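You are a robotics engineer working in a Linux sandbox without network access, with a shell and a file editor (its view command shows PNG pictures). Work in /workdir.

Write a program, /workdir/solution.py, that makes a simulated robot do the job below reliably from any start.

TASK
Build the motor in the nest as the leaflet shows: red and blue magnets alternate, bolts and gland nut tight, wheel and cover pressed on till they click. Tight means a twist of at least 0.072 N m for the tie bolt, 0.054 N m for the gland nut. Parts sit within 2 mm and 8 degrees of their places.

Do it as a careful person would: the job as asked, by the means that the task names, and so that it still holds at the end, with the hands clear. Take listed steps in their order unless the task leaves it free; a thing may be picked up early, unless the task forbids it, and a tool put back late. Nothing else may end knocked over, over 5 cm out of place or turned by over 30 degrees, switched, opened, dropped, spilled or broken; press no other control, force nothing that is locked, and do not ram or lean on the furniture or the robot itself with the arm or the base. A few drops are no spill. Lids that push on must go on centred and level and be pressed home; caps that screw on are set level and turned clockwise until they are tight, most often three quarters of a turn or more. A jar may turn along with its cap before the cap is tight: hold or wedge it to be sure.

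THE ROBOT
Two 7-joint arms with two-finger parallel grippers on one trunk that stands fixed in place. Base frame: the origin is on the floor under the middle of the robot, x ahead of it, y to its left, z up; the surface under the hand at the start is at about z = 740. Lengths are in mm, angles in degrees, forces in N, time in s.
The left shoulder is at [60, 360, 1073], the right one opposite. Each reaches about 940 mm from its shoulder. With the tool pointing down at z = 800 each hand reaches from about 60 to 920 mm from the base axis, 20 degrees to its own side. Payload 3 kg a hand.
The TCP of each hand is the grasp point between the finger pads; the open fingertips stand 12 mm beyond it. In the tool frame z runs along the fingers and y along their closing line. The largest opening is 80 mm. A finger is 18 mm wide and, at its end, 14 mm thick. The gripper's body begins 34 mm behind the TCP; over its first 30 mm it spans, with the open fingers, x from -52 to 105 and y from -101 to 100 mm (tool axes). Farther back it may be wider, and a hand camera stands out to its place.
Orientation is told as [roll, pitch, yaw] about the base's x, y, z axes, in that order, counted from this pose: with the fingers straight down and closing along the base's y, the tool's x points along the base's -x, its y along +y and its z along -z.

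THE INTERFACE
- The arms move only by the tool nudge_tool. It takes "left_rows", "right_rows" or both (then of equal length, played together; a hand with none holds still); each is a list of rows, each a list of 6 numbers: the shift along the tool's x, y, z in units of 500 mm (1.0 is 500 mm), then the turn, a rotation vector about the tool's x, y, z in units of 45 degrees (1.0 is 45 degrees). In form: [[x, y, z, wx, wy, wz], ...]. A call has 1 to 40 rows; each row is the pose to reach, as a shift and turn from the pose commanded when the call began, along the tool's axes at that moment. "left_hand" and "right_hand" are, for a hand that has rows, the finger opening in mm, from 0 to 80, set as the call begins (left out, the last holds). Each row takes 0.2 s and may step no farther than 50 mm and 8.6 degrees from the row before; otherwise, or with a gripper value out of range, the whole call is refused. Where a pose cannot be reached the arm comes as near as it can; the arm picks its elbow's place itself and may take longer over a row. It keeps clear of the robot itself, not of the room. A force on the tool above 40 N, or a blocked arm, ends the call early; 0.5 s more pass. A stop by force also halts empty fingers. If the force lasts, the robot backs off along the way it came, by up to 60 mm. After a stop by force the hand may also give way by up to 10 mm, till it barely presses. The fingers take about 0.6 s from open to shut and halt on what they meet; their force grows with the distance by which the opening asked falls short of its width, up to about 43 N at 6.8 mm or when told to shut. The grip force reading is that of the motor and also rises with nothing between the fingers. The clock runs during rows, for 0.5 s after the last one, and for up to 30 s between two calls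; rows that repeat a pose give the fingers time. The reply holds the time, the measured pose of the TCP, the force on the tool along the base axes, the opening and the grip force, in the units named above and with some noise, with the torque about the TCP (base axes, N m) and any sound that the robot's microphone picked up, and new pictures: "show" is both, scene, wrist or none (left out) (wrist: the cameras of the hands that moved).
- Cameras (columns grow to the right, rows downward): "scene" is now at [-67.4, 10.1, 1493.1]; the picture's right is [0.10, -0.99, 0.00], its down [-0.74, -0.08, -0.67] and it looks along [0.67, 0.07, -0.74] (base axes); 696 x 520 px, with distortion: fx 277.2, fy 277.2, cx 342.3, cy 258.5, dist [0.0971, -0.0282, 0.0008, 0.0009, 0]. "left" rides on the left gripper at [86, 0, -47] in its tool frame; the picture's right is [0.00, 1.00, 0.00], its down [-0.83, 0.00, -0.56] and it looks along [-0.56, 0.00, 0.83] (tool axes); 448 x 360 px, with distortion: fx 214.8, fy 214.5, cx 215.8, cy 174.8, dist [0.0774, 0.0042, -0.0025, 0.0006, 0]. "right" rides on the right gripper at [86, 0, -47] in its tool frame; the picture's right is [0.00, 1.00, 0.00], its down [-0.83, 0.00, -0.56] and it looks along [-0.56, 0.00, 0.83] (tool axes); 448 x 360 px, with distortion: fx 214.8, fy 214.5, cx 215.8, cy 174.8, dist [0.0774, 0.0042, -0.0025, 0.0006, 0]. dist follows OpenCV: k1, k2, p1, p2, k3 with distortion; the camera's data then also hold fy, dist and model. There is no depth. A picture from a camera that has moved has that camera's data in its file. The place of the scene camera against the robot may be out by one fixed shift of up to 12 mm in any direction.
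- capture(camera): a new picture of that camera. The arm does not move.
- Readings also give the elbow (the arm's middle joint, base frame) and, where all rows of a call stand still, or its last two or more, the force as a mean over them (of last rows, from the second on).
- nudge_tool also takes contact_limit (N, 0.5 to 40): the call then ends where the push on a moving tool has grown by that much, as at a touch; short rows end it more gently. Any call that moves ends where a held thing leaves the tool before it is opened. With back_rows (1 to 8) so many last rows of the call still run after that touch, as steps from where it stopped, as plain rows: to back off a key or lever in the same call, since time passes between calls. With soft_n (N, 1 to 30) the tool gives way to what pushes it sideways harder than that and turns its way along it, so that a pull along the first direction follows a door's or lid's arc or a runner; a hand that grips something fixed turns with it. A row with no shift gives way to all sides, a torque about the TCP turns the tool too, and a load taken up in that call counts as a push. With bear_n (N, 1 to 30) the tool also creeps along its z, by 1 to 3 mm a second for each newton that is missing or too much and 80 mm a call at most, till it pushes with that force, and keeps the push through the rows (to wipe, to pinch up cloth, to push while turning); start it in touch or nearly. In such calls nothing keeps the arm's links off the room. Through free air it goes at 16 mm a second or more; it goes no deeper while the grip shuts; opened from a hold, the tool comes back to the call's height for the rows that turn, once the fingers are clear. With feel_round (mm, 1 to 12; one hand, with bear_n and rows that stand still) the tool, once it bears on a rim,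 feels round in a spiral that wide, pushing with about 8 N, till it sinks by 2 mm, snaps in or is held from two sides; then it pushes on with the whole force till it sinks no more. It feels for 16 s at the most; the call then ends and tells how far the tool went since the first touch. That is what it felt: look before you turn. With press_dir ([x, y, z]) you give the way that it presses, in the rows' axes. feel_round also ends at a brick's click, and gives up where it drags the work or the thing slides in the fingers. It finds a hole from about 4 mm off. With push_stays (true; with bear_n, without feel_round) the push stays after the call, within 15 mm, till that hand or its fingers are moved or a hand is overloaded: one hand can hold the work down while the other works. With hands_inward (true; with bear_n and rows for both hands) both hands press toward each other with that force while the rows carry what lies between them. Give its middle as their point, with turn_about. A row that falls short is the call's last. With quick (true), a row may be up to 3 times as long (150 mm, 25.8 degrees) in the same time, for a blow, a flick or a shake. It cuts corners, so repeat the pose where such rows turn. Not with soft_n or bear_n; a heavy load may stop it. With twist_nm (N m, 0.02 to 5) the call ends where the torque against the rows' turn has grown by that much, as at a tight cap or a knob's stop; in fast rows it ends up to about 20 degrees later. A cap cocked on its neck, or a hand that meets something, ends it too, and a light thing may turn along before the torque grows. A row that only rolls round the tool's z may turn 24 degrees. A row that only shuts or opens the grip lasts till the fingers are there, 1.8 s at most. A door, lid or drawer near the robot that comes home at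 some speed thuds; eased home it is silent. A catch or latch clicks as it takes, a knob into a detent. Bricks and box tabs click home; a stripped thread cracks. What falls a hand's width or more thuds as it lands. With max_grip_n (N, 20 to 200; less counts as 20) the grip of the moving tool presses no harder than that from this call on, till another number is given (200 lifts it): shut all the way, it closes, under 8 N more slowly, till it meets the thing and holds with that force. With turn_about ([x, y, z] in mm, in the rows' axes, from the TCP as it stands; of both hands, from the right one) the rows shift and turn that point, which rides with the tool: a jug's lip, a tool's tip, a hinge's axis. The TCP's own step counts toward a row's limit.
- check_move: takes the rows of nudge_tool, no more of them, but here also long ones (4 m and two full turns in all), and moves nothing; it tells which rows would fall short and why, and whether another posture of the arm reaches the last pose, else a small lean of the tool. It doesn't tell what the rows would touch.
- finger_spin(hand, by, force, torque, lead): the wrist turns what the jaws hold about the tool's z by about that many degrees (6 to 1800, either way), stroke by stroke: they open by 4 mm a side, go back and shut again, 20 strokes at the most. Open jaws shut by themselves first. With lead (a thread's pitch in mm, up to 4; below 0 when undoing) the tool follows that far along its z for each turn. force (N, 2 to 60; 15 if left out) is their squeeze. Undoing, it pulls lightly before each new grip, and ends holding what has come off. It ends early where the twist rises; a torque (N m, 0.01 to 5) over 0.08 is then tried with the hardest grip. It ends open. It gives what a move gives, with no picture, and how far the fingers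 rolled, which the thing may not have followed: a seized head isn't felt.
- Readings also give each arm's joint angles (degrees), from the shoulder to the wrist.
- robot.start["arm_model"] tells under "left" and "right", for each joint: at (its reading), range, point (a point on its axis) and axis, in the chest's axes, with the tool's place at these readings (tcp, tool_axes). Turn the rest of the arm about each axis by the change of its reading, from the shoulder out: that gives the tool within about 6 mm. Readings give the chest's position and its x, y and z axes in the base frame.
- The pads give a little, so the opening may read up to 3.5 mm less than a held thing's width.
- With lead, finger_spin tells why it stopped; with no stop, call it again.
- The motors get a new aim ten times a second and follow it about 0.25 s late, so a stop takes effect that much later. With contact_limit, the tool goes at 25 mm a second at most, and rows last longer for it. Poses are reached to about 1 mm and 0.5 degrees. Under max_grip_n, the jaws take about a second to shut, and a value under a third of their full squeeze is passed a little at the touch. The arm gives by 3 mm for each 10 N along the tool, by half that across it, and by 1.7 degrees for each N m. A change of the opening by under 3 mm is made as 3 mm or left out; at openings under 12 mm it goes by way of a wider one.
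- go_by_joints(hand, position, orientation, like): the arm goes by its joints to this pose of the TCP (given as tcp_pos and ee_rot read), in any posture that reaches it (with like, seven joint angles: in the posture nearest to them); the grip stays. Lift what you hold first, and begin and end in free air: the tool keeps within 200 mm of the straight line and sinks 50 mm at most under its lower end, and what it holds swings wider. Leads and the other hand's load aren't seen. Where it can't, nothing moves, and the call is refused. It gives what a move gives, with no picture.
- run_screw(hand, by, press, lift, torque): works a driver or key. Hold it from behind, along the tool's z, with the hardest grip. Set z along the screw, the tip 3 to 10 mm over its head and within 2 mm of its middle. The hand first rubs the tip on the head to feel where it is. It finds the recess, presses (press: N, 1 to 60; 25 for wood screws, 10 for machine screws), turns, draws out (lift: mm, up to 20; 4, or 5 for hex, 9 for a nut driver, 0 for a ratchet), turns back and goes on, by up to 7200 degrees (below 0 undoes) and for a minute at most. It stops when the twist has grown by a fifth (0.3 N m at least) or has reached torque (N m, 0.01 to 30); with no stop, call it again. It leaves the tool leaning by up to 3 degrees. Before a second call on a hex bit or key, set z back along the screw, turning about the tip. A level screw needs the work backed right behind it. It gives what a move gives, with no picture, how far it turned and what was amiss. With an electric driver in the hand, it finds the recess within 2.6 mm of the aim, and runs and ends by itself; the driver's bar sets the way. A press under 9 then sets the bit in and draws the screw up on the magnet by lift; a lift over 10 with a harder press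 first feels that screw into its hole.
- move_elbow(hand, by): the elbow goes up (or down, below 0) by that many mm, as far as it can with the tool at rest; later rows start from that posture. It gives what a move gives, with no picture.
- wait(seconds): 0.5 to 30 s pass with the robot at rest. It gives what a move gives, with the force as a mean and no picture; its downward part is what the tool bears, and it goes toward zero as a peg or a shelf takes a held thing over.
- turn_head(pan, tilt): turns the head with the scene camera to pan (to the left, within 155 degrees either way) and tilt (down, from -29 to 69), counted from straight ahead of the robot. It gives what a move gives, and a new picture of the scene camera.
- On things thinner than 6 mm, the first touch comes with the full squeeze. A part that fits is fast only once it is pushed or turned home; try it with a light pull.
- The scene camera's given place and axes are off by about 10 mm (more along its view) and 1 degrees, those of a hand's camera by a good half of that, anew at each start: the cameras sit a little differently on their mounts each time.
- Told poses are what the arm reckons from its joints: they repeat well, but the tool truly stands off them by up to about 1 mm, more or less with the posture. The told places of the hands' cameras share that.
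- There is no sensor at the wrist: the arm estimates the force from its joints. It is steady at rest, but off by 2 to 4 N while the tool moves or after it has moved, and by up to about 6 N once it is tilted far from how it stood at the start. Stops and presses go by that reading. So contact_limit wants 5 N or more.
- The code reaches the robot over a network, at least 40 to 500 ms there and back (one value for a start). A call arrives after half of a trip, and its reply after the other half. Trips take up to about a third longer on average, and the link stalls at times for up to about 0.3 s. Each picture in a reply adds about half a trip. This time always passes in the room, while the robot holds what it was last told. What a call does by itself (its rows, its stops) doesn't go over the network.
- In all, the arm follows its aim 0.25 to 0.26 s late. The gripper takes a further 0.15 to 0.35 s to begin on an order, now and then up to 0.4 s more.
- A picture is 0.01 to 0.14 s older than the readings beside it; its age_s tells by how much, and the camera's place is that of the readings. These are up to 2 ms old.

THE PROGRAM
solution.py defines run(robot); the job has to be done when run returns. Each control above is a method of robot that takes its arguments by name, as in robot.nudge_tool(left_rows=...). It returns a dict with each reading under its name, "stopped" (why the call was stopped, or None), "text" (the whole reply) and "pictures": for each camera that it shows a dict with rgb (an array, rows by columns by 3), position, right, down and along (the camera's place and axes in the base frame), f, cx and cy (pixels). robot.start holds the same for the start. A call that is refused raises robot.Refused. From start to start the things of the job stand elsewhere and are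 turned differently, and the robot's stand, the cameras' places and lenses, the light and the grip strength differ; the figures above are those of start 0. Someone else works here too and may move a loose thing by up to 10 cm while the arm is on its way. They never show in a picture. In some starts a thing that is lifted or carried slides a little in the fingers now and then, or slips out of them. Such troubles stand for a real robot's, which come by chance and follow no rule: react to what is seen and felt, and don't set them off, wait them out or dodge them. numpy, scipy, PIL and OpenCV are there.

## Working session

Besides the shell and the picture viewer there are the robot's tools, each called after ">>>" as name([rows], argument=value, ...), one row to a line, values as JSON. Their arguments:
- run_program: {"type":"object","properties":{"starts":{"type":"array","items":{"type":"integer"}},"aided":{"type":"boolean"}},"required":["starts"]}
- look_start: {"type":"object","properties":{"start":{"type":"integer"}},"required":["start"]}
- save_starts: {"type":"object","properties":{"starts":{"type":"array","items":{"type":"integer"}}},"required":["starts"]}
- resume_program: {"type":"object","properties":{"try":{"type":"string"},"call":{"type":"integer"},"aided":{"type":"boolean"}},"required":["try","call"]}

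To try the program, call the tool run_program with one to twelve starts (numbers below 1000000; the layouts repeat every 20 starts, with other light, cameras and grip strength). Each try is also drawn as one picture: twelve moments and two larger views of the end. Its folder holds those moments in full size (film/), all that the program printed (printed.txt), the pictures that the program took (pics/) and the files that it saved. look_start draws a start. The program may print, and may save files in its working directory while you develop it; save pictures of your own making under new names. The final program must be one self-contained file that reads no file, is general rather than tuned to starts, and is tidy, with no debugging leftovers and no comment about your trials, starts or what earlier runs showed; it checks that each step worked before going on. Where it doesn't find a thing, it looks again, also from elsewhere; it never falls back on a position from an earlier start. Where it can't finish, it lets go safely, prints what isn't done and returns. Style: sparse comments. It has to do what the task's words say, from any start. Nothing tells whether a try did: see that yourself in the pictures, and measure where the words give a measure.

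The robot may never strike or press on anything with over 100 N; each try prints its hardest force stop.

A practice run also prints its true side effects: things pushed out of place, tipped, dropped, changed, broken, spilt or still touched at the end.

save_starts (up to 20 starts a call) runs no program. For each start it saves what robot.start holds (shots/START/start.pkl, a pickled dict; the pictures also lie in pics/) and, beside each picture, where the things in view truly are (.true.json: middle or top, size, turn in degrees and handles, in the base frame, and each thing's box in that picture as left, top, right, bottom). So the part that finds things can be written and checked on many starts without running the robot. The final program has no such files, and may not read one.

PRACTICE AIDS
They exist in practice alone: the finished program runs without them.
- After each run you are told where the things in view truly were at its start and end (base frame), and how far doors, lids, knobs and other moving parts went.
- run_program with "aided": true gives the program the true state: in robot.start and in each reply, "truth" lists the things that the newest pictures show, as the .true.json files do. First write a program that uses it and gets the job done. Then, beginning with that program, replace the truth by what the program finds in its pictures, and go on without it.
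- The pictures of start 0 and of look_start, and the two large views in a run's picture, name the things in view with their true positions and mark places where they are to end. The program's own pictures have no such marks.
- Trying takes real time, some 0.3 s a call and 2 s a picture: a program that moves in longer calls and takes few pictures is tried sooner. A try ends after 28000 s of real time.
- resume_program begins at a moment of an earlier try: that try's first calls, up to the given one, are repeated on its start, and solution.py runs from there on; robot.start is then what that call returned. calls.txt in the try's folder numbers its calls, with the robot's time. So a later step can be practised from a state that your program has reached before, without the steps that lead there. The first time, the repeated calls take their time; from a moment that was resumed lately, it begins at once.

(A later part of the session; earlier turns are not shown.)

```bash
cd /workdir/dev; cat v6_plans.py v7_hands.py
```

```text
# ---------------------------------------------------------------- choosing how to take things

STROKE = 20.0


@functools.lru_cache(None)
def grasps(part, fine):
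    """All tool poses, in the part's frame, at which only the pads touch it; their holds, flaws, and fitness for placing."""
    near, found = HAND_SKIN[np.linalg.norm(HAND_SKIN, axis=1) < 125], []
    upright_only = part.shape in (DRIVER, WHEEL, COVER, NUT)
    for hold, pitch in itertools.product(part.holds, range(-180, 180, 5 if fine else 10)):
        pads = fingers(round(hold.width + 2.5)).skin(4)
        corner = np.clip(6.5 * np.sin(np.radians(2 * pitch)), -5, 5) * (part.shape.height < 25)
        offs = [(0, corner)]
        if fine:
            offs += [(k * hold.aside, corner) for k in (-1, -0.5, 0.5, 1)] if hold.aside else [(0, x) for x in (-5.5, -3, 3, 5.5)]
        for (aside, along), jaw in itertools.product(offs, hold.jaws or range(0, 360, 10 if fine else 15)):
            G = pose(z=hold.z, yaw=jaw) @ pose(aside, pitch=pitch) @ DOWN @ pose(along, 0, -hold.short)
            if hold.jaws or not jaw:
                free = part.shape.distance(apply(G, pads)).min() > 0.2 and part.shape.distance(apply(G, near)).min() > 3
            if free:
                placing = hold.placing and (not pitch and not along if upright_only else abs(pitch) <= 15 and not aside)
                found.append((G, hold, 0.3 * abs(aside) + 0.8 * abs(along - corner), placing))
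    return tuple(np.array(column) for column in zip(*found))


def hand_gap(A, gap_a, poses, gap_b):
    """How much room there is between a hand at A and one at each of the poses; the fingers need less of it."""
    back = inv(A) @ np.asarray(poses)
    tips, body, mine = spread(back, fingers(round(gap_b)).skin(4)), spread(back, HAND_SKIN), fingers(round(gap_a))
    return np.min([mine.distance(tips).min(1) + 5, mine.distance(body).min(1)]
                  + [shape.distance(points).min(1) for shape in (PALM, CUFF) for points in (tips, body)], 0)


class Plan:
    def __init__(self, cost, arm, part_pose, grasp, hold, placing, opening):
        self.cost, self.arm, self.pose, self.grasp, self.hold = cost, arm, part_pose, grasp, hold
        self.placing, self.opening = placing, opening


class Planner(Sight):
    def guises(self, part):
        """The poses in which the part looks as it does now."""
        P = part.pose
        if not part.period and 6 < tilt_of(P) < 174:
            P = P @ pose(yaw=np.degrees(np.arctan2(P[2, 1], P[2, 0])))
        return [P, P @ part.flip] if part.flips else [P]

    def crowding(self, arm, poses, *without):
        """A cost for poses that bring the hand's body near to things."""
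        cost, near = np.zeros(len(poses)), np.arange(len(poses))
        for side, above, price in ((15, 12, 3.0), (8, 5, 4.0), (4, 2.5, np.inf)):
            parts = [i[self.rise(arm.body(poses[i]), side, above, *without) > 0] for i in np.split(near, range(600, len(near), 600))
                     if len(i)]
            near = np.concatenate(parts) if parts else near
            cost[near] += price
        return cost

    def picks(self, part, fine=False):
        """The ways to take the part from where it lies, best first."""
        G, holds, flaws, placing = grasps(part, fine)
        plans = []
        for P, hold in itertools.product(self.guises(part), part.holds):
            T = P @ G
            chosen = np.flatnonzero((holds == hold) & (lean(T) < 43) & (np.abs(T[:, 2, 1]) < 0.45))
            if not len(chosen):
                continue
            T = T[chosen]
            tips = [self.rise(spread(T, fingers(round(gap)).skin(5)), 0.6, 0.6, part)
                    for gap in (hold.width, hold.girth + 6, hold.girth + 13)]
            palm = self.rise(spread(T, PALM.skin(11)), 5, 2.8, part)
            back = np.max([0 * palm, palm, *tips[:2]], 0) / np.cos(np.radians(lean(T)))
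            T[:, :3, 3] -= back[:, None] * T[:, :3, 2]
            roomy = tips[2] < back + 0.1
            base = (0.9 * lean(T) + 2.0 * back + 3.0 * ~roomy + 40 * np.abs(T[:, 2, 1]) + flaws[chosen]
                    + 6.0 * (hold is not part.holds[0]))
            base[hold.short + back > 11.6] = np.inf
            for arm in self.arms:
                cost = base + arm.strain(T)
                ok = np.flatnonzero(np.isfinite(cost))
                cost[ok] += self.crowding(arm, T[ok], part)
                plans += [Plan(cost[i], arm, P, inv(P) @ T[i], hold, placing[chosen[i]], hold.girth + (13 if roomy[i] else 6))
                          for i in ok if np.isfinite(cost[i])]
        return sorted(plans, key=lambda plan: plan.cost)

    def drop(self, part, poses, hold):
        """How far over its seat the part has to be let go to keep the fingertips off the motor."""
        return np.maximum(0, np.max([self.rise(spread(poses, fingers(round(gap)).skin(5)), 0.2, 0.7, part)
                                     for gap in (hold.width + 1, hold.girth + 6)], 0))

    def placements(self, arm, part, grasp, hold, start):
        """The cost of each way to put the part in with this grasp, and its goal; best first."""
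        goals = np.array([self.goal(part) @ pose(yaw=a) for a in range(0, 360, part.period or 15)])
        T = goals @ grasp
        cost = arm.strain(T) + 0.01 * np.abs(arm.swing(T) - arm.swing(start))
        cost[arm.stretch(pose(z=part.entry + 10) @ T) > STRETCH] = np.inf
        ok = np.flatnonzero(np.isfinite(cost))
        if len(ok):
            drop = self.drop(part, T[ok], hold)
            T[ok, 2, 3] += drop
            cost[ok] += np.where(drop > part.loose, np.inf, 0.7 * drop) + self.crowding(arm, T[ok], part)
        return np.sort(cost), goals[np.argsort(cost)]

    def direct_plan(self, part, picks):
        """The best of the picks from which the part can go straight into the motor."""
        best, least, cheapest = None, np.inf, np.inf
        for plan in [p for p in picks if p.placing][:150]:
            if plan.cost + cheapest > least + 3:
                break
            cost = self.placements(plan.arm, part, plan.grasp, plan.hold, plan.pose @ plan.grasp)[0][0]
            cheapest = min(cheapest, cost)
            if plan.cost + cost < least:
                best, least = plan, plan.cost + cost
        return best

    def takeovers(self, part, grasp, hold):
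        """The straight placing grasps that a hand with this grasp leaves room for: (this grasp, theirs, its hold, room)."""
        G, holds, _, placing = grasps(part, False)
        straight = np.flatnonzero(placing & (G[:, 2, 2] < -0.999))
        for mine, i in itertools.product([grasp, part.flip @ grasp][:1 + part.flips], straight):
            room = hand_gap(mine, hold.girth + 7, [G[i] @ pose(z=-d) for d in (0, 15, 40)], holds[i].girth + 13).min()
            if room > 6.5:
                yield mine, G[i], holds[i], room

    def meetings(self, arm, part, grasp, hold):
        """Pairs of this hand's grasp and a plan for the other to take the part over in the air; best first."""
        other, plans = self.other(arm), []
        spots = [(x, y, TABLE + 75) for x in (400, 460, 520) for y in (-70, 0, 70)]
        turns = [pose(yaw=way) @ pose(roll=-arm.sign * tilt) @ pose(yaw=spin) @ DOWN
                 for way in (-25, 0, 25) for tilt in range(15, 91, 15) for spin in range(0, 360, 15)]
        A = np.array([shifted(R, *spot) for spot in spots for R in turns])
        A = A[np.isfinite(arm.strain(A))]
        for mine, theirs, their_hold, room in self.takeovers(part, grasp, hold):
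            B = A @ inv(mine) @ theirs
            cost = (arm.strain(A) + other.strain(B) + other.strain(B @ pose(z=-110)) + (lean(A) ** 2 + 1.5 * lean(B) ** 2) / 1500
                    + 0.5 * max(0, 14 - room) + self.placements(other, part, theirs, their_hold, other.home)[0][0])
            cost[(arm.sign * (arm.wrist(A) - other.wrist(B))[:, 1] < 250) | (lean(B) > 95)] = np.inf
            best = np.argsort(cost)[:60]
            best = best[np.isfinite(cost[best])]
            if len(best):
                load = spread(A[best] @ inv(mine), part.shape.skin(8))
                points = [load, arm.body(A[best]), *(other.body(B[best] @ pose(z=-d)) for d in (0, 55, 110))]
                ups = np.maximum(self.rise(np.concatenate(points, 1), 25, 22, part), TABLE + 45 - load[..., 2].min(1)).clip(0)
                plans += [(mine, Plan(cost[k] + up / 15, other, shifted(A[k] @ inv(mine), z=up), theirs, their_hold, True,
                                      their_hold.girth + 13)) for k, up in zip(best, ups)]
        return sorted(plans, key=lambda pair: pair[1].cost)

    def driving(self, arm, grasp, tip):
        """The hand's pose that has the driver's tip at this point."""
        return min((arm.leaned(pose(*tip, yaw) @ grasp, tip, 14) for yaw in range(0, 360, 15)),
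                   key=lambda T: arm.strain(T) + 0.2 * lean(T) + 0.03 * abs(arm.swing(T) - arm.swing(arm.tool)))

    def trouble(self, part, T):
        """The cost of taking the part from the pose T, with the driver in its stand."""
        driver = self.parts["driver"]
        now, part.pose, driver.pose = (part.pose, driver.pose), T, self.goal(driver)
        picks = self.picks(part)
        part.pose, driver.pose = now
        return picks[0].cost if picks else np.inf

    def stroke(self, part, arm, grasp, known):
        """The first of the strokes with which the driver's bit can push the part to where it is easier to take:
        the hand's pose and the way, or None. known keeps the costs of the places tried."""
        driver, skin, ways = self.parts["driver"], apply(part.pose, part.shape.skin(4)), Disc(1).p @ np.eye(2, 3)
        foot = np.r_[part.middle[:2], TABLE + 3]
        rays = foot - ways[:, None] * np.arange(0, 70, 0.5)[:, None]
        tips = rays[np.arange(len(ways)), (hull(skin).outside(rays) > 6.5).argmax(1)]
        far = foot + 45 * unit((foot - arm.shoulder) * (1, 1, 0))
        poses = np.array([shifted(self.driving(arm, grasp, far), *-far)] * len(ways))
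        poses[:, :3, 3] += tips
        best, least, places, seen = None, self.trouble(part, part.pose) - 8, [(np.zeros(3), None, 0)], set()
        for place, first, count in places:
            if count == 13 or least < 14 + 2 * count:
                break
            cells = [tuple(np.round((foot + place + STROKE * way)[:2] / 16)) for way in ways]
            new = np.array([i for i, cell in enumerate(cells) if cell not in seen], int)
            for along in (0, STROKE / 2, STROKE):
                if len(new):
                    T = np.array([shifted(poses[i], *place + along * ways[i]) for i in new])
                    tool = np.concatenate([arm.body(T), spread(T @ inv(grasp), DRIVER.skin(5))], 1)
                    free = np.isfinite(arm.strain(T)) & (self.rise(tool, 3, 1, part, driver) <= 0)
                    moved = skin + (place + along * ways[new])[:, None] + 2 * UP
                    new = new[free & ((self.rise(moved, along / 5, 0, part, driver) <= 0) | (along == 0))]
            for i in new:
                if cells[i] not in seen:
                    seen.add(cells[i])
                    places.append((place + STROKE * ways[i], first or (poses[i], ways[i]), count + 1))
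                    if cells[i] not in known:
                        known[cells[i]] = self.trouble(part, shifted(part.pose, *places[-1][0]))
                    if known[cells[i]] + 2 * count < least:
                        best, least = places[-1][1], known[cells[i]] + 2 * count
        return best


# ---------------------------------------------------------------- taking things

class Hands(Planner):
    def study(self, arm, part, T):
        """Looks at the part from beside the pose T; false if it has turned out to lie otherwise than was thought."""
        before = part.pose
        self.send_home(self.other(arm))
        view = self.look(arm, self.viewpoint(arm, self.face(part), self.sideways(arm, T), 115, 22, part), 80)
        if not self.confirm(part, [view], 7):
            part.lost = True
            raise Trouble(f"the {part.name} is not where it was")
        if part.home is not None and part.plug:
            self.orient(part, [view])
        moved = untwist(inv(before) @ part.pose)
        return view if np.linalg.norm(moved[:3]) < 3.5 and np.linalg.norm(moved[3:]) < 8 else None

    def pick(self, part, plan):
        """Looks from the side and from just above, then grips the part; false if the plan has to be made anew."""
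        arm, part.pose = plan.arm, plan.pose
        side_view = self.study(arm, part, plan.pose @ plan.grasp)
        if side_view is None:
            return False
        T = part.pose @ plan.grasp
        clear = self.rise(spread([T], fingers(round(plan.opening)).skin(5)), 10, 9)[0]
        view = self.look(arm, arm.drawn_in(shifted(T, z=max(clear, 12)), 0), min(80, plan.opening + 16))
        if not (self.confirm(part, [view], 3, keep=True) and self.confirm(part, [side_view, view], 3)):
            part.lost = True
            raise Trouble(f"the {part.name} is not where it was")
        T = part.pose @ plan.grasp
        way = unit(UP - T[2, 1] * T[:3, 1])
        arm.move(shifted(T, *way * (arm.target[2, 3] - T[2, 3])), gap=plan.opening, rest=3)
        self.close_on(part, part.pose, plan)
        return True

    def close_on(self, part, at, plan):
        arm, hold, T = plan.arm, plan.hold, at @ plan.grasp
        for _ in range(2):
            arm.move(T, contact_limit=10, rest=2)
            if np.linalg.norm((arm.tool - T)[:3, 3]) < 2.5 or np.linalg.norm(arm.force) > 8:
                break
        if np.linalg.norm((arm.tool - T)[:3, 3]) > 2.5:
            raise Trouble(f"the fingers were stopped short of the {part.name}")
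        for deeper in (0, 1.8):
            if deeper:
                arm.move(arm.target @ pose(z=deeper), rest=2)
            off = untwist(inv(T) @ arm.tool)
            arm.grip(0, rest=4)
            gap = arm.gap
            if max(1.0, hold.width - 4) < gap < hold.width + 2.5:
                arm.part, arm.grasp, arm.hold, part.pose = part, plan.grasp @ twist(off * (1, 0, 1, 0, 1, 0)), hold, None
                return
            arm.grip(hold.girth + 8)
            if not hold.width < gap < hold.girth + 1:
                break
        raise Trouble(f"the {part.name} was not gripped well")

    def let_go(self, arm, at=None):
        part, arm.part = arm.part, None
        part.pose = arm.load if at is None else at
        for _ in range(3):
            if not arm.grip(arm.hold.girth + 7, rest=4):
                break

    def set_aside(self, arm):
        """Sets the held part down, as flat as the hand can lay it, on a free place that either hand can get at."""
        part, now = arm.part, arm.load
        leans = np.array([pose(pitch=p) @ DOWN for p in np.arange(-44, 44.1, 0.5)])
        lowest, middle = (spread(leans @ inv(arm.grasp), points)[..., 2].min(1) for points in (part.shape.points, [part.shape.middle]))
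        tips, body = (spread(leans, points)[..., 2].min(1) for points in (fingers(round(arm.hold.girth + 7)).points, HAND_SKIN))
        spares = np.max([0 * lowest, lowest - tips + 0.5, lowest - body + 5], 0)
        flattest = np.argmin(middle - lowest + 2 * spares)
        level, spare = shifted(leans[flattest], z=-lowest[flattest]) @ inv(arm.grasp), spares[flattest]
        level = shifted(level, *-apply(level, part.shape.middle)[:2])
        spots = lattice(420, 20) + (530, self.nest[1, 3], TABLE)
        spots = spots[(spots[:, 0] > 380) & (spots[:, 0] < 720)]
        room = np.vstack([Shape(Slab(Disc(r), z, z)).skin(20) for r, z in ((part.shape.radius + 22, 1), (75, 44), (115, 55))])
        spots = spots[self.rise(spots[:, None] + room, 14, 1) <= 0]
        way = np.linalg.norm(spots - now[:3, 3], axis=1) + np.linalg.norm(spots - self.nest[:3, 3], axis=1)
        places = np.array([pose(*spot, yaw) @ level for spot in spots[np.argsort(way)[:25]] for yaw in range(0, 360, 30)])
        T = pose(z=spare) @ places @ arm.grasp
        cost = (np.repeat(np.sort(way)[:25], 12) / 40 + arm.strain(T) + self.crowding(arm, T)
                + 0.02 * np.abs(arm.swing(T) - arm.swing(arm.tool)))
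        if not np.isfinite(cost.min()):
            raise Trouble(f"there is no room to set the {part.name} down")
        T = T[cost.argmin()]
        self.travel(arm, shifted(T, z=8), rest=1)
        arm.move(shifted(T, z=-1), contact_limit=7, rest=2)
        self.let_go(arm, places[cost.argmin()])
        part.lost = spare > 4 or abs(wrap(tilt_of(level), 90)) > 4 or part.slender and abs(level[2, 2]) > 0.5

    def hand_over(self, arm):
        """The other hand takes the part over in the air, in a hold from which it can go in; false if it cannot."""
        part, other = arm.part, self.other(arm)
        for grasp, plan in self.meetings(arm, part, arm.grasp, arm.hold)[:60]:
            A, B = plan.pose @ grasp, plan.pose @ plan.grasp
            if (all(a.posture(T) is not None for a, T in ((arm, A), (other, B), (other, B @ pose(z=-110))))
                    and hand_gap(A, arm.gap, self.route(other, B @ pose(z=-110), 80), 80).min() > 25):
                break
        else:
            return False
        arm.grasp = grasp
        self.travel(arm, A, rest=2)
        try:
            views = [self.look(other, B @ pose(z=-110), 80)]
            other.move(B @ pose(z=-35), step=20, gap=plan.opening, rest=3, show=True)
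            views.append(other.view())
            arm.grip(None, rest=1)
            seen = self.sight_held(arm, views)
            other.move(seen @ plan.grasp @ pose(z=-25), rest=2)
            self.close_on(part, seen, plan)
        except Trouble:
            self.back_away(other)
            raise
        self.let_go(arm)
        part.pose = None
        self.back_away(arm)
        return True

    def back_away(self, arm):
        arm.move(arm.target @ pose(z=-40), step=10)
        arm.move(arm.drawn_in(arm.target @ pose(z=-100)))
        self.send_home(arm)

    def sight_held(self, arm, views):
        """The pose of the part in this hand, as the other hand's views show it."""
        shape, hand = arm.part.shape, hand_at(arm.tool, arm.gap)
        turns = [arm.tool @ pose(pitch=a) @ inv(arm.grasp) for a in range(-12, 13, 4)]
        T = scan(views, shape, turns, lattice(5, 1.0, range(-5, 6)), hand)[0][1]
        fits = [settle(views, shape, P, (1.5, 1.5, 1.5, 2, 2, 2), hand) for P in (arm.load, T)]
        fit = fits[fits[1].score > fits[0].score + 0.04]
        return fit.pose if fit.score > 0.25 else arm.load

    def fetch(self, part):
        """Gets the part into a hand that can put it in, and returns that arm."""
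        for _ in range(6):
            if part.lost:
                self.find(part)
            if not part.oriented:
                part.oriented = self.orient(part, self.look_round(part.middle, 150, 4, part))
            picks = self.picks(part)
            plan = self.direct_plan(part, picks)
            if plan is None or plan.cost > 14:
                picks = self.picks(part, True)
                plan = self.direct_plan(part, picks)
            if plan and part.oriented and plan.cost < max(22, picks[0].cost + 6):
                if self.pick(part, plan):
                    return plan.arm
                continue
            if not picks:
                break
            if part.slender or min(map(tilt_of, self.guises(part))) > 25:
                plan = next((p for p in picks[:300] if any(self.takeovers(part, p.grasp, p.hold))), picks[0])
                if self.pick(part, plan):
                    arm = self.other(plan.arm) if self.hand_over(plan.arm) else plan.arm
                    if part.oriented and arm is not plan.arm:
                        return arm
                    self.set_aside(arm)
            elif self.pick(part, picks[0]):
                self.set_aside(picks[0].arm)
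        raise Trouble(f"no hand can get at the {part.name}")
```

```bash
cd /workdir/dev; cat v8_job.py; cat x1.py x2.py x4.py h_dev.py h_log.py
```

```text
# ---------------------------------------------------------------- the job

def spiral(k, step):
    return step * np.sqrt(k) * np.array([np.cos(2.4 * k), np.sin(2.4 * k)])


class Job(Hands):
    def holding(self, part):
        return next((arm for arm in self.arms if arm.part is part), None)

    def holder(self, part):
        """The arm that holds the part, once it is fetched."""
        driver = self.parts["driver"]
        if part is not driver and not self.holding(part):
            self.rake(part)
            self.put_back(driver)
        return self.holding(part) or self.fetch(part)

    def rake(self, part):
        """Where the part lies in a tight spot, pushes it out over the mat with the driver's bit."""
        driver, known = self.parts["driver"], {}
        if part.lost or apply(part.pose, part.shape.points)[:, 2].min() > TABLE + 3 or self.trouble(part, part.pose) < 30:
            return
        if not self.holding(driver) and not any(self.stroke(part, p.arm, p.grasp, known) for p in self.picks(driver)[:1]):
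            return
        arm, span = self.holder(driver), 7
        for _ in range(24):
            view = self.look(arm, self.viewpoint(arm, self.face(part), heading(arm.tool), 270, 7, part))
            self.check_grasp(arm, view)
            view.blockers.append((DRIVER, arm.load))
            part.lost = not self.confirm(part, [view], span, 0.4)
            stroke = None if part.lost else self.stroke(part, arm, arm.grasp, known)
            if stroke is None:
                return
            (T, way), span = stroke, 16
            self.travel(arm, shifted(T, z=part.shape.height + 6), rest=2)
            arm.move(T, contact_limit=8, rest=2)
            if arm.tool[2, 3] - T[2, 3] < 3:
                arm.move(shifted(T, *way * (STROKE + 3.5)), contact_limit=9, rest=1)
                part.pose = shifted(part.pose, *way * max(0, (arm.tool - T)[:3, 3] @ way - 5))
                arm.move(shifted(arm.target, *-2.5 * way))

    def lower(self, arm, T, entry):
        """Goes down to T, the part meeting the motor that far over it; returns how far above T the hand was stopped."""
        for _ in range(3):
            before = arm.force[2]
            stopped = arm.move(T, contact_limit=7, rest=2)
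            height = arm.tool[2, 3] - T[2, 3]
            if not stopped or height < 1 or arm.force[2] - before > 3 or entry - 5 < height < entry + 1:
                break
        return height

    def sink(self, arm, T):
        """Takes the part down to T as far as the fingers allow. Where it catches on a rim, it is pushed a little harder,
        then felt in; if that fails too, it is lifted clear and the answer is false."""
        part, drop = arm.part, self.drop(arm.part, [T], arm.hold)[0]
        limit = max(drop + 1.2, part.loose)
        arm.move(shifted(T, z=part.entry + 2), step=12, rest=2)
        height = drop + self.lower(arm, shifted(T, z=drop), part.entry - drop)
        for options in ({}, {"feel_round": 2.5}):
            if height > limit:
                arm.bear(8 if options else 11, 3, **options)
                caught, height = height, arm.tool[2, 3] - T[2, 3]
                if limit < height < caught - 3:
                    height = drop + self.lower(arm, shifted(arm.target, z=drop - height), -9)
        if -3 < height <= limit and apart(arm.tool, T) < 4.5:
            return True
        arm.move(shifted(arm.target, z=max(4, part.entry + 6 - height)), step=6)
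        return False

    def insert(self, arm):
        """Brings the held part down into its place, as far as the fingers allow; returns that place."""
        part, misses = arm.part, 0
        for _ in range(6):
            (cost, *_), (goal, *_) = self.placements(arm, part, arm.grasp, arm.hold, arm.tool)
            if not np.isfinite(cost):
                break
            before = arm.grasp
            view = self.look(arm, shifted(goal, z=part.entry + 9) @ arm.grasp)
            if not self.check_grasp(arm, view, misses > 0) and part.shape is not DRIVER:
                break
            if np.abs(untwist(inv(before) @ arm.grasp)).max() > 3:
                continue
            if part.shape is MAGNET and misses:
                rotor, turn = self.parts["rotor"], inv(self.goal(part)) @ goal
                self.follow(rotor, [view], [(MAGNET, arm.load)])
                goal = self.goal(part) @ turn
            if part.shape is BOLT:
                hole = settle([view], BOLT_HOLE, goal, (0.8, 0.8, 0.03, 0.03, 0.03, 0.03), [(BOLT, arm.load)], windows=(2.5, 2, 1.5))
                goal = hole.pose if hole.score > 0.5 else goal
            if self.sink(arm, shifted(goal, *spiral(misses, 1.0)) @ arm.grasp):
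                return goal
            misses += 1
        if not (part.slender and self.hand_over(arm)):
            self.set_aside(arm)
        raise Trouble(f"the {part.name} did not go in")

    def press(self, arm, part, force):
        """Presses the part down with the fingertips."""
        poses = np.array([pose(*part.pose[:3, 3], yaw) @ DOWN for yaw in heading(arm.tool) + np.arange(0, 360, 30)])
        poses[:, 2, 3] += self.rise(spread(poses, fingers(part.press).skin(3)), 0, 0)
        T = poses[np.argmin(arm.strain(poses) + 0.02 * np.abs(arm.swing(poses) - arm.swing(arm.tool)))]
        arm.move(shifted(arm.target, z=max(0, T[2, 3] + 10 - arm.target[2, 3])), step=8)
        arm.move(shifted(T, z=10), gap=part.press, rest=4)
        arm.move(shifted(T, z=-1), step=2, contact_limit=6, rest=2)
        arm.bear(force, 6)
        height = arm.tool[2, 3] - T[2, 3]
        arm.move(shifted(arm.target, z=8), step=4)
        return height

    def inspect(self, arm, part):
        """Looks at the part from two sides and tells whether it sits in its place."""
        goal, point = part.pose, self.face(part) + UP * 6
        first = self.viewpoint(arm, point, heading(arm.tool), 110, 30, *self.parts.values())
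        views = [self.look(arm, first, 80),
                 self.look(arm, self.viewpoint(arm, point, self.sideways(arm, first), 110, 30, *self.parts.values()))]
        if part.onto:
            self.follow(self.parts[part.onto], views, self.around(point, self.parts[part.onto]))
        if part.shape is MAGNET:
            part.pose, part.lost = self.goal(part), not self.in_slot(part, views)
            return not part.lost
        others = self.around(point, part)
        seated = settle(views, part.shape, goal, (0.7, 0.7, 0.7, 1, 1, 3), others)
        tilts = [goal] + [about(part.middle, 9 * np.r_[way, 0]) @ goal for way in Disc(1).p[::3]]
        T = scan(views, part.shape, [shifted(T, z=z) for T in tilts for z in (4, 12)], lattice(3, 1.5, range(-3, 5)), others)[0][1]
        askew = settle(views, part.shape, T, (1.5, 1.5, 2, 5, 5, 3), others)
        self.verdict = seated, askew
        off = untwist(inv(goal) @ askew.pose)
        tilted = np.linalg.norm(off[3:5]) > 6 and not part.slender
        if askew.score > max(0.5, seated.score + 0.08) and askew.count > max(30, 0.8 * seated.count) and (off[2] > 2.5 or tilted):
            part.pose = askew.pose
            return False
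        part.lost = seated.score < 0.35
        if part.period:
            part.pose = shifted(seated.pose, z=goal[2, 3] - seated.pose[2, 3])
        if part.plug and not part.lost:
            self.orient(part, views)
        return not part.lost and abs(wrap(yaw_of(inv(goal) @ part.pose))) < 6.5

    def choose_slot(self, magnet):
        """Gives the magnet the next free slot of its colour: blue on the nest's x axis, red on its y axis."""
        views = self.look_round(self.face(magnet), 115, 1, magnet)
        magnet.lost = not self.confirm(magnet, views, 7)
        points = apply(magnet.pose, [(x, 0, z) for x in (-3, 0, 3) for z in range(3, 29, 2)])
        red = self.redness(views, points[unhidden(points, views[0].camera[:3, 3], self.around(points[0], magnet))])
        if magnet.lost or abs(red) < 0.25:
            raise Trouble(f"the {magnet.name} does not show its colour")
        taken = [p.seat[:2, 3] for p in self.parts.values() if p.fitted and p.shape is MAGNET]
        free = [s for s in range(int(red > 0), 4, 2) if not any(np.allclose(SLOTS[s], place) for place in taken)]
        if not free:
            raise Trouble(f"there is no slot left for the {magnet.name}")
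        magnet.seat, magnet.colour = pose(*SLOTS[free[0]], 59, 90 * (free[0] + 1)), np.sign(red)

    def in_place(self, part, high=2.0):
        """Whether the part has already come to its place, or no more than so high over it."""
        if part.lost:
            self.find(part)
        if part.pose is None or part.seat is None:
            return False
        offs = [inv(self.goal(part)) @ P for P in self.guises(part)]
        return any(apart(off, np.eye(4)) < 2.5 and off[2, 3] < high and tilt_of(off) < 6
                   and (not part.period or abs(wrap(yaw_of(off), part.period)) < 6.5) for off in offs)

    def bring(self, part):
        """Gets the part to its place, unless it is there, and returns the arm that is at work there."""
        if not self.in_place(part):
            if part.shape is MAGNET and part.pose is not None:
                self.choose_slot(part)
            arm = self.holder(part)
            clicks, goal = arm.clicks, self.insert(arm)
            if part.shape in (WHEEL, COVER) and arm.clicks == clicks:
                arm.bear(28, 8)
            part.fast = arm.clicks > clicks
            self.let_go(arm, goal)
            return arm
        arm = min(self.arms, key=lambda a: np.linalg.norm(a.shoulder - part.middle))
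        self.send_home(self.other(arm))
        self.travel(arm, pose(*self.face(part) + UP * 70, arm.bearing(part.pose)) @ DOWN)
        part.pose = self.goal(part)
        return arm

    def fit(self, part):
        arm = self.bring(part)
        proud = self.press(arm, part, 10) if part.press is not None else 0
        if not self.inspect(arm, part) or proud > 2.5:
            part.pose = shifted(self.goal(part), z=proud) if proud > 2.5 else part.pose
            raise Trouble(f"the {part.name} does not sit in its place")

    def click_on(self, part):
        arm = self.bring(part)
        clicks = arm.clicks
        proud = 0 if part.fast else self.press(arm, part, 30)
        part.fast |= arm.clicks > clicks
        if not self.inspect(arm, part) or not part.fast:
            part.pose = shifted(self.goal(part), z=max(2.5, proud)) if not (part.fast or part.lost) else part.pose
            raise Trouble(f"the {part.name} has not clicked home")

    def screw_on(self, nut):
        there = self.in_place(nut, nut.loose)
        arm = self.holder(nut)
        nut.pose, arm.part = self.goal(nut) if there else self.insert(arm), None
        for _ in range(4):
            nut.fast = "torque" in (arm.call("finger_spin", by=1200, force=15, torque=0.08, lead=1.25)["stopped"] or "")
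            if nut.fast:
                break
        if not self.inspect(arm, nut) or not nut.fast:
            raise Trouble("the gland nut is not tight")

    def square_up(self, rotor):
        """Turns the rotor back where fitting the magnets has turned it."""
        for _ in range(2):
            if abs(wrap(yaw_of(inv(self.goal(rotor)) @ rotor.pose), 90)) > 3:
                arm = self.fetch(rotor)
                turn = wrap(yaw_of(inv(self.goal(rotor)) @ arm.load), 90)
                arm.move(about(arm.load[:3, 3], -turn * UP) @ arm.target, rest=2)
                self.let_go(arm)
                self.inspect(arm, rotor)

    def tighten(self, bolt):
        arm, head = self.holder(self.parts["driver"]), apply(bolt.pose, (0, 0, 70))
        for attempt in range(5):
            tip = head + np.r_[spiral(attempt, 2.0), 6]
            self.check_grasp(arm, self.look(arm, shifted(self.driving(arm, arm.grasp, tip), z=12)), attempt > 0)
            arm.move(self.driving(arm, arm.grasp, tip), step=8, rest=2)
            clicks = arm.clicks
            arm.call("run_screw", by=3600, press=10, lift=4)
            if arm.clicks > clicks:
                bolt.pose = shifted(bolt.pose, z=-3)
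                return
        raise Trouble(f"the {bolt.name} is not tight")

    def put_back(self, tool):
        if tool.lost:
            self.find(tool)
        if not self.holding(tool) and np.linalg.norm((tool.pose - self.goal(tool))[:3, 3]) < 8:
            return
        arm = self.holder(tool)
        self.let_go(arm, self.insert(arm))
        views = [self.look(arm, self.viewpoint(arm, self.face(tool), heading(arm.tool), 90, 40, tool), 80)]
        if not self.confirm(tool, views, 4):
            tool.lost = True
            raise Trouble(f"the {tool.name} is not back in its stand")

    def put_away(self, driver):
        """Rakes out the parts that are still to come while the driver is in the hand, and puts it back."""
        for part in self.parts.values():
            if self.holding(driver) and part.home is None and not part.fitted:
                self.rake(part)
        self.put_back(driver)

    def steps(self):
        """The leaflet's steps: what to do, with which part, and the words for it."""
        parts = list(self.parts.values())
        fits, bolts, (driver, board, wheel, cover, nut) = [(self.fit, p, "fitted") for p in parts[:-5]], parts[-9:-5], parts[-5:]
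        return [*fits[:7], (self.square_up, self.parts["rotor"], "set square"), *fits[7:],
                *((self.tighten, bolt, "tightened") for bolt in bolts), (self.put_away, driver, "put back"),
                (self.fit, board, "fitted"), (self.click_on, wheel, "pressed on"), (self.click_on, cover, "pressed on"),
                (self.screw_on, nut, "screwed on")]

    def persist(self, step, *arguments, tries=8):
        for _ in range(tries):
            try:
                step(*arguments)
                return True
            except (Trouble, self.robot.Refused) as trouble:
                print(trouble)
        return False

    def withdraw(self):
        for arm in self.arms:
            if arm.part is self.parts["driver"]:
                self.persist(self.put_back, arm.part, tries=1)
            if arm.part:
                self.set_aside(arm)
            self.send_home(arm)


def run(robot):
    job = Job(robot)
    steps = job.steps()
    if job.persist(job.survey, tries=2):
        while steps and job.persist(*steps[0][:2]):
            steps.pop(0)[1].fitted = True
    if job.nest is not None:
        job.persist(job.withdraw, tries=3)
    print("not done: " + ", ".join(f"{part.name} {done}" for _, part, done in steps) if steps else "the motor is built")
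def setup(robot):
    robot=Spy(robot,N0); job=JOB[0]=Job(robot)
    if STATE: restore(job,STATE)
    return job
def main(job, last=99):
    steps = job.steps()[getattr(job,'done',0):last]
    if STATE or job.persist(job.survey, tries=2):
        while steps and job.persist(*steps[0][:2]): steps.pop(0)
    if job.nest is not None: job.persist(job.withdraw, tries=3)
    say("not done: " + steps[0][1].name if steps else "the motor is built", f"t={job.robot.t:.0f}")
def run(robot):
  try: main(setup(robot))
  except Exception as e: traceback.print_exc(file=_LOG); say('ERR',repr(e))
def run(robot):
  try:
    job=setup(robot)
    job.persist(job.survey,tries=2)
    def take(part):
        arm=job.holder(part); job.set_aside(arm)
    for p in job.parts.values():
        if p.home is None and p.name!='rotor' and job.trouble(p,p.pose)>=30:
            say(p.name,job.persist(take,p,tries=2),f't={job.robot.t:.0f}')
    job.persist(job.withdraw,tries=2)
  except Exception as e: traceback.print_exc(file=_LOG); say('ERR',repr(e))


# ================= dev harness
import pickle, time, os, traceback, builtins, warnings
np.set_printoptions(precision=2, suppress=True, linewidth=190)
_LOG = open('log.txt', 'w', buffering=1)
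def print(*a): builtins.print(*a, file=_LOG)
say = builtins.print
TRUE_NAME = {"flange": "flange", "rotor": "rotor", "stator": "stator", "shield": "shield", "wheel": "wheel", "cover": "cover", "gland nut": "nut", "hall board": "board", "balance ring": "ring", "washer": "washer"}
def tn(name): return TRUE_NAME.get(name) or [w for w in ('bearing', 'magnet', 'bolt', 'driver') if w in name][0]
class Spy:
    def __init__(s, robot, n0=0):
        s._r = robot; s.start = robot.start; s.n = n0; s.truth = {}; s.latest = []; s.note(robot.start); s.Refused = robot.Refused; s.t = robot.start.get('t', 0); s.hard = ''; s.limit = 1e9
    def note(s, o):
        if o.get('truth'):
            s.latest = o['truth']
            for t in o['truth']: s.truth[t['name']] = t
    def __getattr__(s, name):
        f = getattr(s._r, name)
        def g(**k):
            if s.t > s.limit: raise RuntimeError('dev time limit')
            o = f(**k); s.n += 1; s.note(o); s.t = o.get('t', s.t)
            known = ("stops so far", 'left_', 'right_', 't:', 'chest', 'head', 'left joints', 'right joints', 'truth')
            extra = [l for l in o['text'].split('\n') if not l.startswith(known) and l != s.hard]
            for l in extra:
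                if l.startswith('hardest press'): s.hard = l
            if extra and name not in ('capture', 'move_elbow'):
                t = ' | '.join(extra)
                for a, b in (("; the commanded pose now lies on the row's line, as far along as the tool got", ''), ('the force on the tool changed by as much as was asked', 'touch'), ('; the commanded pose is now the measured one', ''), ('stopped in row', 'row'), (' hand)', ')')): t = t.replace(a, b)
                print(f'   [{s.n} {name.replace("nudge_tool", "")}]', t[:300])
            return o
        return g
def fmt(T): return f"({T[0,3]:.1f},{T[1,3]:.1f},{T[2,3]:.1f} y{yaw_of(T if T[2,2]>-.5 else T@DOWN):.1f} t{tilt_of(T):.1f})"
SKIP = ('robot', 'arms', 'parts')
def snapshot(job, tag):
    d = dict(parts={k: {a: getattr(p, a) for a in ('pose', 'fitted', 'seat', 'lost', 'colour', 'oriented', 'fast')} for k, p in job.parts.items()},
             job={k: v for k, v in job.__dict__.items() if k not in SKIP},
             arms=[{k: (v.name if k == 'part' and v else v.__dict__ if k == 'hold' and v else v) for k, v in a.__dict__.items() if k not in ('robot', 'reply')} for a in job.arms])
    pickle.dump(d, open(f'state_{job.robot.n}.pkl', 'wb')); print(f'## state {job.robot.n} t={job.robot.t:.0f} {tag}')
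def restore(job, d):
    for k, v in d['parts'].items(): job.parts[k].__dict__.update(v)
    job.__dict__.update(d['job'])
    for a, s in zip(job.arms, d['arms']):
        a.__dict__.update(s)
        if a.part: a.part = job.parts[a.part]
        if isinstance(a.hold, dict): h = Hold(1, 1); h.__dict__.update(a.hold); a.hold = h
        a.reply = {}
def truths(job, name, near, within=60):
    return [t for t in job.robot.latest if t['name'].endswith(tn(name)) and np.linalg.norm(np.array(t['centre'][:2]) - near[:2]) < within]
def tt(job, name, near, within=45, rel=None):
    rel = job.nest[:3, 3] if rel is None else rel
    ts = sorted(truths(job, name, near, within), key=lambda t: np.linalg.norm(np.array(t['centre']) - near))[:1]
    return ' '.join(f"TRUE{np.round(np.array(t['centre']) - rel).astype(int).tolist()} z{t['foot_top_z'][0]-740:.0f}..{t['foot_top_z'][1]-740:.0f} y{t['yaw']:.0f} t{t['tilt']}" for t in ts)
def after(cls, name):
    def deco(hook):
        f = getattr(cls, name)
        def g(self, *a, **k):
            r = f(self, *a, **k); hook(self, r, *a, **k); return r
        setattr(cls, name, g)
    return deco
JOB = [None]
@after(Arm, 'view')
def _(arm, v):
    job = JOB[0]
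    pickle.dump(dict(f=v.f, c=v.c, dist=v.dist, told=v.told, camera=v.camera, tool=v.tool, gap=arm.gap, side=arm.side, truth=job.robot.latest, nest=job.nest, part=arm.part and arm.part.name, grasp=arm.grasp,
                     other=(job.other(arm).tool, job.other(arm).gap), png=cv2.imencode('.png', v.rgb)[1], poses={k: p.pose for k, p in job.parts.items()}), open(f'view_{job.robot.n:04d}.pkl', 'wb'))
    v.n = job.robot.n
_settle = settle
def settle(views, shape, T, *a, **k):
    fit = _settle(views, shape, T, *a, **k); LAST[:] = [fit]; return fit
LAST = []
def rel(job, T): return fmt(inv(job.nest) @ T)
def nm(job, part, T=None): return tt(job, part.name, apply(part.pose if T is None else T, part.shape.middle))
@after(Sight, 'calibrate')
def _(job, f, arm): print('calibrated', arm.side, untwist(arm.fix), 'bias', arm.bias, fmt(job.nest))
@after(Sight, 'survey')
def _(job, r):
    for p in job.parts.values():
        if p.home is None: print('   found', p.name, rel(job, p.pose), [t['centre'] - job.nest[:3, 3].round() for k, t in job.robot.truth.items() if k.endswith(tn(p.name))][:1])
@after(Sight, 'confirm')
def _(job, ok, part, views, span, least=0, keep=False): print(f'   confirm v{views[-1].n}', ok, round(LAST[0].score, 2), LAST[0].x, rel(job, LAST[0].pose), nm(job, part, LAST[0].pose))
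@after(Sight, 'check_grasp')
def _(job, ok, arm, view, doubt=0): f, slid = job.verdict; print(f'   in hand v{view.n}', round(f.score, 2), 'SLID' if f in slid else round(max([0] + [s.score for s in slid]), 2), f.x, 'load', rel(job, arm.load), nm(job, arm.part, arm.load))
@after(Sight, 'recognise')
def _(job, f, part, views, cloud, upright):
    if not upright: print(f'   recognise v{views[0].n}', len(cloud), round(f.score, 2), rel(job, f.pose), nm(job, part, f.pose))
@after(Sight, 'find')
def _(job, r, part): print('   FOUND', part.name, rel(job, part.pose), nm(job, part))
@after(Sight, 'redness')
def _(job, r, *a): print('   redness', round(r, 2))
@after(Hands, 'close_on')
def _(job, r, part, at, plan): arm = plan.arm; print('   gripped', arm.side, fmt(arm.grasp), 'lean', round(lean(arm.tool)), 'cost', round(plan.cost), 'gap', arm.gap, 'j', arm.joints.round())
@after(Planner, 'stroke')
def _(job, r, part, arm, grasp, known): print('   STROKE', part.name, rel(job, part.pose), r and (round(lean(r[0])), r[1]), len(known))
@after(Hands, 'set_aside')
def _(job, r, arm): print('   ASIDE', rel(job, arm.load))
@after(Hands, 'hand_over')
def _(job, r, arm): print('   HANDED', r and rel(job, job.other(arm).load))
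@after(Hands, 'sight_held')
def _(job, T, arm, views): print(f'   held v{views[0].n}', round(LAST[0].score, 2), untwist(inv(arm.load) @ T), 'leans', lean(arm.tool).round(), lean(job.other(arm).tool).round(), rel(job, T), nm(job, arm.part, T))
@after(Job, 'lower')
def _(job, h, arm, T, entry=0): print(f'   lowered to {h:.1f}', rel(job, arm.load), 'force', arm.force)
@after(Job, 'sink')
def _(job, ok, arm, T): print('   sunk' if ok else '   MISSED', (arm.tool - T)[:3, 3].round(1))
@after(Job, 'press')
def _(job, h, arm, part, force): print(f'   pressed {h:.1f}')
@after(Job, 'inspect')
def _(job, ok, arm, part):
    if part.shape is MAGNET: return print(f'   inspect v{job.robot.n}', ok, nm(job, part), '| base', rel(job, job.parts['rotor'].pose))
    s, a = job.verdict[:2]
    print(f'   inspect v{job.robot.n}', ok, round(s.score, 2), s.x, '| rival', round(a.score, 2), rel(job, a.pose), nm(job, part), '| base', part.onto and rel(job, job.parts[part.onto].pose))
_persist = Job.persist
def persist(job, step, *a, **k):
    print('==', step.__name__, a[0].name if a else '', f't={job.robot.t:.0f}'); job.robot.limit = job.robot.t + 450
    r = _persist(job, step, *a, **k)
    if r and a: a[0].fitted = True
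    job.done = getattr(job, 'done', 0) + bool(r and a); job.verdict = None
    snapshot(job, 'ok' if r else 'FAILED'); return r
Job.persist = persist
```

```bash
cd /workdir/dev; cat dv.py mk.py ed.py lg.py; cat /tmp/r1.py
```

```text
import pickle,os,glob,time
from PIL import Image, ImageDraw
HERE='/workdir/dev'
for f in sorted(f for f in os.listdir(HERE) if f[0]=='v' and f[1].isdigit() and f.endswith('.py')):
    exec(compile(open(os.path.join(HERE,f)).read(),f,'exec'))
np.set_printoptions(precision=2,suppress=True,linewidth=170)
def fmt(T): return f"({T[0,3]:.1f},{T[1,3]:.1f},{T[2,3]:.1f} y{yaw_of(T if T[2,2]>-.5 else T@DOWN):.1f} t{tilt_of(T):.1f})"
def rdir(run): return glob.glob(f'/workdir/runs/{run}*')[0]
def load(run,n):
    d=pickle.load(open(f'{rdir(run)}/view_{n:04d}.pkl','rb'))
    rgb=d['rgb'] if 'rgb' in d else cv2.imdecode(d['png'],1)
    t=d['told']
    v=View(dict(rgb=rgb,f=d['f'][0],fy=d['f'][1],cx=d['c'][0],cy=d['c'][1],dist=d['dist'],right=t[:3,0],down=t[:3,1],along=t[:3,2],position=t[:3,3]))
    v.camera=d['camera']; v.tool=d['tool']; v.blockers=[(fingers(round(d['gap']),1.0),v.tool)]; v.d=d; v.n=n
    return v
def numbers(run): return sorted(int(f[-8:-4]) for f in glob.glob(f'{rdir(run)}/view_*.pkl'))
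class Fake:
    Refused=Exception
    def __init__(s,n=16): s.start=pickle.load(open(f'/workdir/shots/{n}/start.pkl','rb'))
def job_at(v,layout=16):
    job=Job(Fake(layout)); job.nest=v.d['nest']
    for k,T in v.d['poses'].items(): job.parts[k].pose=T
    return job
def overlay(view,items,others=(),scale=4,half=None,lab='',gain=1.2,size=None,dots=True):
    pts=[visible_edges(view,sh,inv(view.camera)@T,others)[3] for sh,T in items]
    uv=np.vstack(pts+[view.project(apply(items[0][1],items[0][0].middle)[None])]); c=(uv.min(0)+uv.max(0))/2
    if half is None: half=int((uv.max(0)-uv.min(0)).max()/2+10)
    if size: scale=size/(2*half)
    u0,v0=np.round(c-half).astype(int)
    im=Image.fromarray(np.clip(view.image*gain,0,255).astype('uint8')).crop((u0,v0,u0+2*half,v0+2*half)).resize((int(2*half*scale),)*2,Image.BICUBIC)
    d=ImageDraw.Draw(im)
    for p,col in zip(pts if dots else [],[(255,0,255),(0,255,255),(255,255,0),(255,0,0)]*3):
        for u,v in (p-(u0,v0)+.5)*scale: d.rectangle([u-.5,v-.5,u+.5,v+.5],fill=col)
    im=im.rotate(180); ImageDraw.Draw(im).text((3,3),lab,fill=(255,255,0)); return im
def whole(v,lab='',gain=1.1,scale=1):
    im=Image.fromarray(np.clip(v.image*gain,0,255).astype('uint8')).rotate(180); im=im.resize((int(im.size[0]*scale),int(im.size[1]*scale))); ImageDraw.Draw(im).text((3,3),lab or str(getattr(v,'n','')),fill=(255,255,0)); return im
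def grid(ims,cols,out='/tmp/a.png'):
    w=max(i.size[0] for i in ims);h=max(i.size[1] for i in ims); W=Image.new('RGB',(w*min(cols,len(ims)),h*((len(ims)+cols-1)//cols)))
    for i,m in enumerate(ims): W.paste(m,((i%cols)*w,i//cols*h))
    W.save(out)
def dims(views,shape,T,others=(),window=2):
    A={}
    for v in views:
        Q=inv(v.camera)@T; P,N,ids,uv,n=visible_edges(v,shape,Q,others)
        r,w=nearest_edges(v,uv,n,window)
        a=((v.pixels(apply(Q,P+.01*N))-uv)*n).sum(1)/.01; b=((v.pixels(apply(Q,P+[0,0,.01]))-uv)*n).sum(1)/.01
        for i in set(ids):
            k=ids==i; A.setdefault(i,[]).append(np.c_[a[k],b[k],r[k],w[k],np.hypot(P[k,0],P[k,1]),P[k,2]])
    for i in sorted(A):
        M=np.vstack(A[i]); s=np.zeros(2)
        for _ in range(8):
            w=M[:,3]/(1+((M[:,2]-M[:,:2]@s)/.6)**2)**2; s=np.linalg.solve(M[:,:2].T@(M[:,:2]*w[:,None])+np.eye(2)*.5,M[:,:2].T@(w*M[:,2]))
        print(f'   curve {i} r~{M[:,4].mean():.1f} z~{M[:,5].mean():.1f} n={len(M)} dr={s[0]:+.2f} dz={s[1]:+.2f} w={M[:,3].mean():.2f} fit={w.mean():.2f}')
LOOSE=('flange','stator','shield','rotor','wheel','cover','gland nut')
LAY=pickle.load(open(HERE+'/layouts.pkl','rb')); NESTS=pickle.load(open(HERE+'/nests.pkl','rb'))
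def true_pose(layout,name):
    x,y,z,a=LAY[layout][name.split()[-1]]; return pose(x,y,z,a+(90 if name=='stator' else 0))
def survey_runs(): return [os.path.basename(d) for d in sorted(glob.glob('/workdir/runs/02[45]_*'))]
def survey_data(run):
    L=open(rdir(run)+'/log.txt').read().splitlines()
    close=[(np.array([float(x) for x in l[l.index('[')+1:l.index(']')].split()]),[int(x) for x in l[l.index(']')+1:].split()]) for l in L if l.startswith('close')]
    ns=numbers(run); return ns[8:14]+ns[22:28],close
def layout_job(lay):
    job=Job(Fake(lay)); job.nest=pose(*NESTS[lay]); job.leaflet=job.nest@pickle.load(open(HERE+'/leaflets.pkl','rb'))[lay]
    for k,p in job.parts.items(): p.pose=job.nest@p.home if p.home is not None else true_pose(lay,k)
    for i,s in zip((1,2,3,4),(1,3,0,2)): job.parts[f'magnet {i}'].seat=pose(*SLOTS[s],59,90*(s+1))
    return job
def state_job(run,n):
    d=pickle.load(open(f'{rdir(run)}/state_{n}.pkl','rb')); job=Job(Fake(int(run.split('start')[1])%20))
    for k, v in d['parts'].items(): job.parts[k].__dict__.update(v)
    job.__dict__.update(d['job'])
    for a, s in zip(job.arms, d['arms']):
        a.__dict__.update(s)
        if a.part: a.part = job.parts[a.part]
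        if isinstance(a.hold, dict): a.hold = next(h for h in (a.part.holds if a.part else [Hold(1,1)]) if not a.part or h.__dict__==a.hold or h is a.part.holds[-1])
    return job
import sys,os,glob,pickle,base64
src=''.join(open(f).read() for f in sorted(glob.glob('v[0-9]_*.py')))
if sys.argv[1]!='final':
    src+=open('h_dev.py').read()+open('h_log.py').read()
    if len(sys.argv)>3:
        d=glob.glob(f'../runs/{sys.argv[2]}*')[0]
        src+=f"\nimport base64\nN0={sys.argv[3]}\nSTATE=pickle.loads(base64.b64decode({base64.b64encode(open(f'{d}/state_{sys.argv[3]}.pkl','rb').read())!r}))\n"
    else: src+="\nN0=0\nSTATE=None\n"
    src+=open(sys.argv[1]).read()
open('../solution.py','w').write(src)
compile(src,'s','exec')
def sub(f,a,b,n=1):
    s=open(f).read(); assert s.count(a)>=1,(f,a); open(f,'w').write(s.replace(a,b) if n==0 else s.replace(a,b,n))
def cut(f,a,b,new):
    s=open(f).read(); i=s.index(a); j=s.index(b,i+1) if b else len(s); open(f,'w').write(s[:i]+new+s[j:])
import sys,re
out=[];cur=[]
for l in open(sys.argv[1]):
    if l.startswith('## state'): continue
    if l.startswith('=='): out.append(cur);cur=[]
    cur.append(l.rstrip())
out.append(cur)
for c in out[1:]:
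    t='\n'.join(c)
    if re.search(sys.argv[2],t):
        for l in c:
            if re.search(r'sealed bearing \[0. 0.\] \[44',l): continue
            l=re.sub(r'stopped in row \d+ \((left|right) hand\): ','',l).replace('; the commanded pose is now the measured one','').replace('nudge_tool','').replace('tool went since the first touch','went')
            l=re.sub(r' +',' ',l); l=re.sub(r'force \[[^]]*\]','',l)
            print(l[:150])
exec(open('/workdir/dev/dv.py').read())
run='029_start269'
vs=[load(run,n) for n in numbers(run) if 174<=n<=181]; print([v.n for v in vs])
job=job_at(vs[-1],9); p=job.parts['magnet 4']; p.pose=None
c=job.nest[:3,3]+(-55,-205,20)
close=vs[-3:]
t=time.time(); cl=job.lumps(close,c,90,2.5,LEVELS); print([(len(x),(x.mean(0)-job.nest[:3,3]).round()) for x in cl[:4]],time.time()-t)
f=job.recognise(p,close,cl[0],False); print(f.score,f.count,fmt(inv(job.nest)@f.pose),apply(inv(job.nest)@f.pose,MAGNET.middle),time.time()-t)
grid([overlay(v,[(MAGNET,f.pose)],job.around(c),size=330,half=35) for v in close],3)
```

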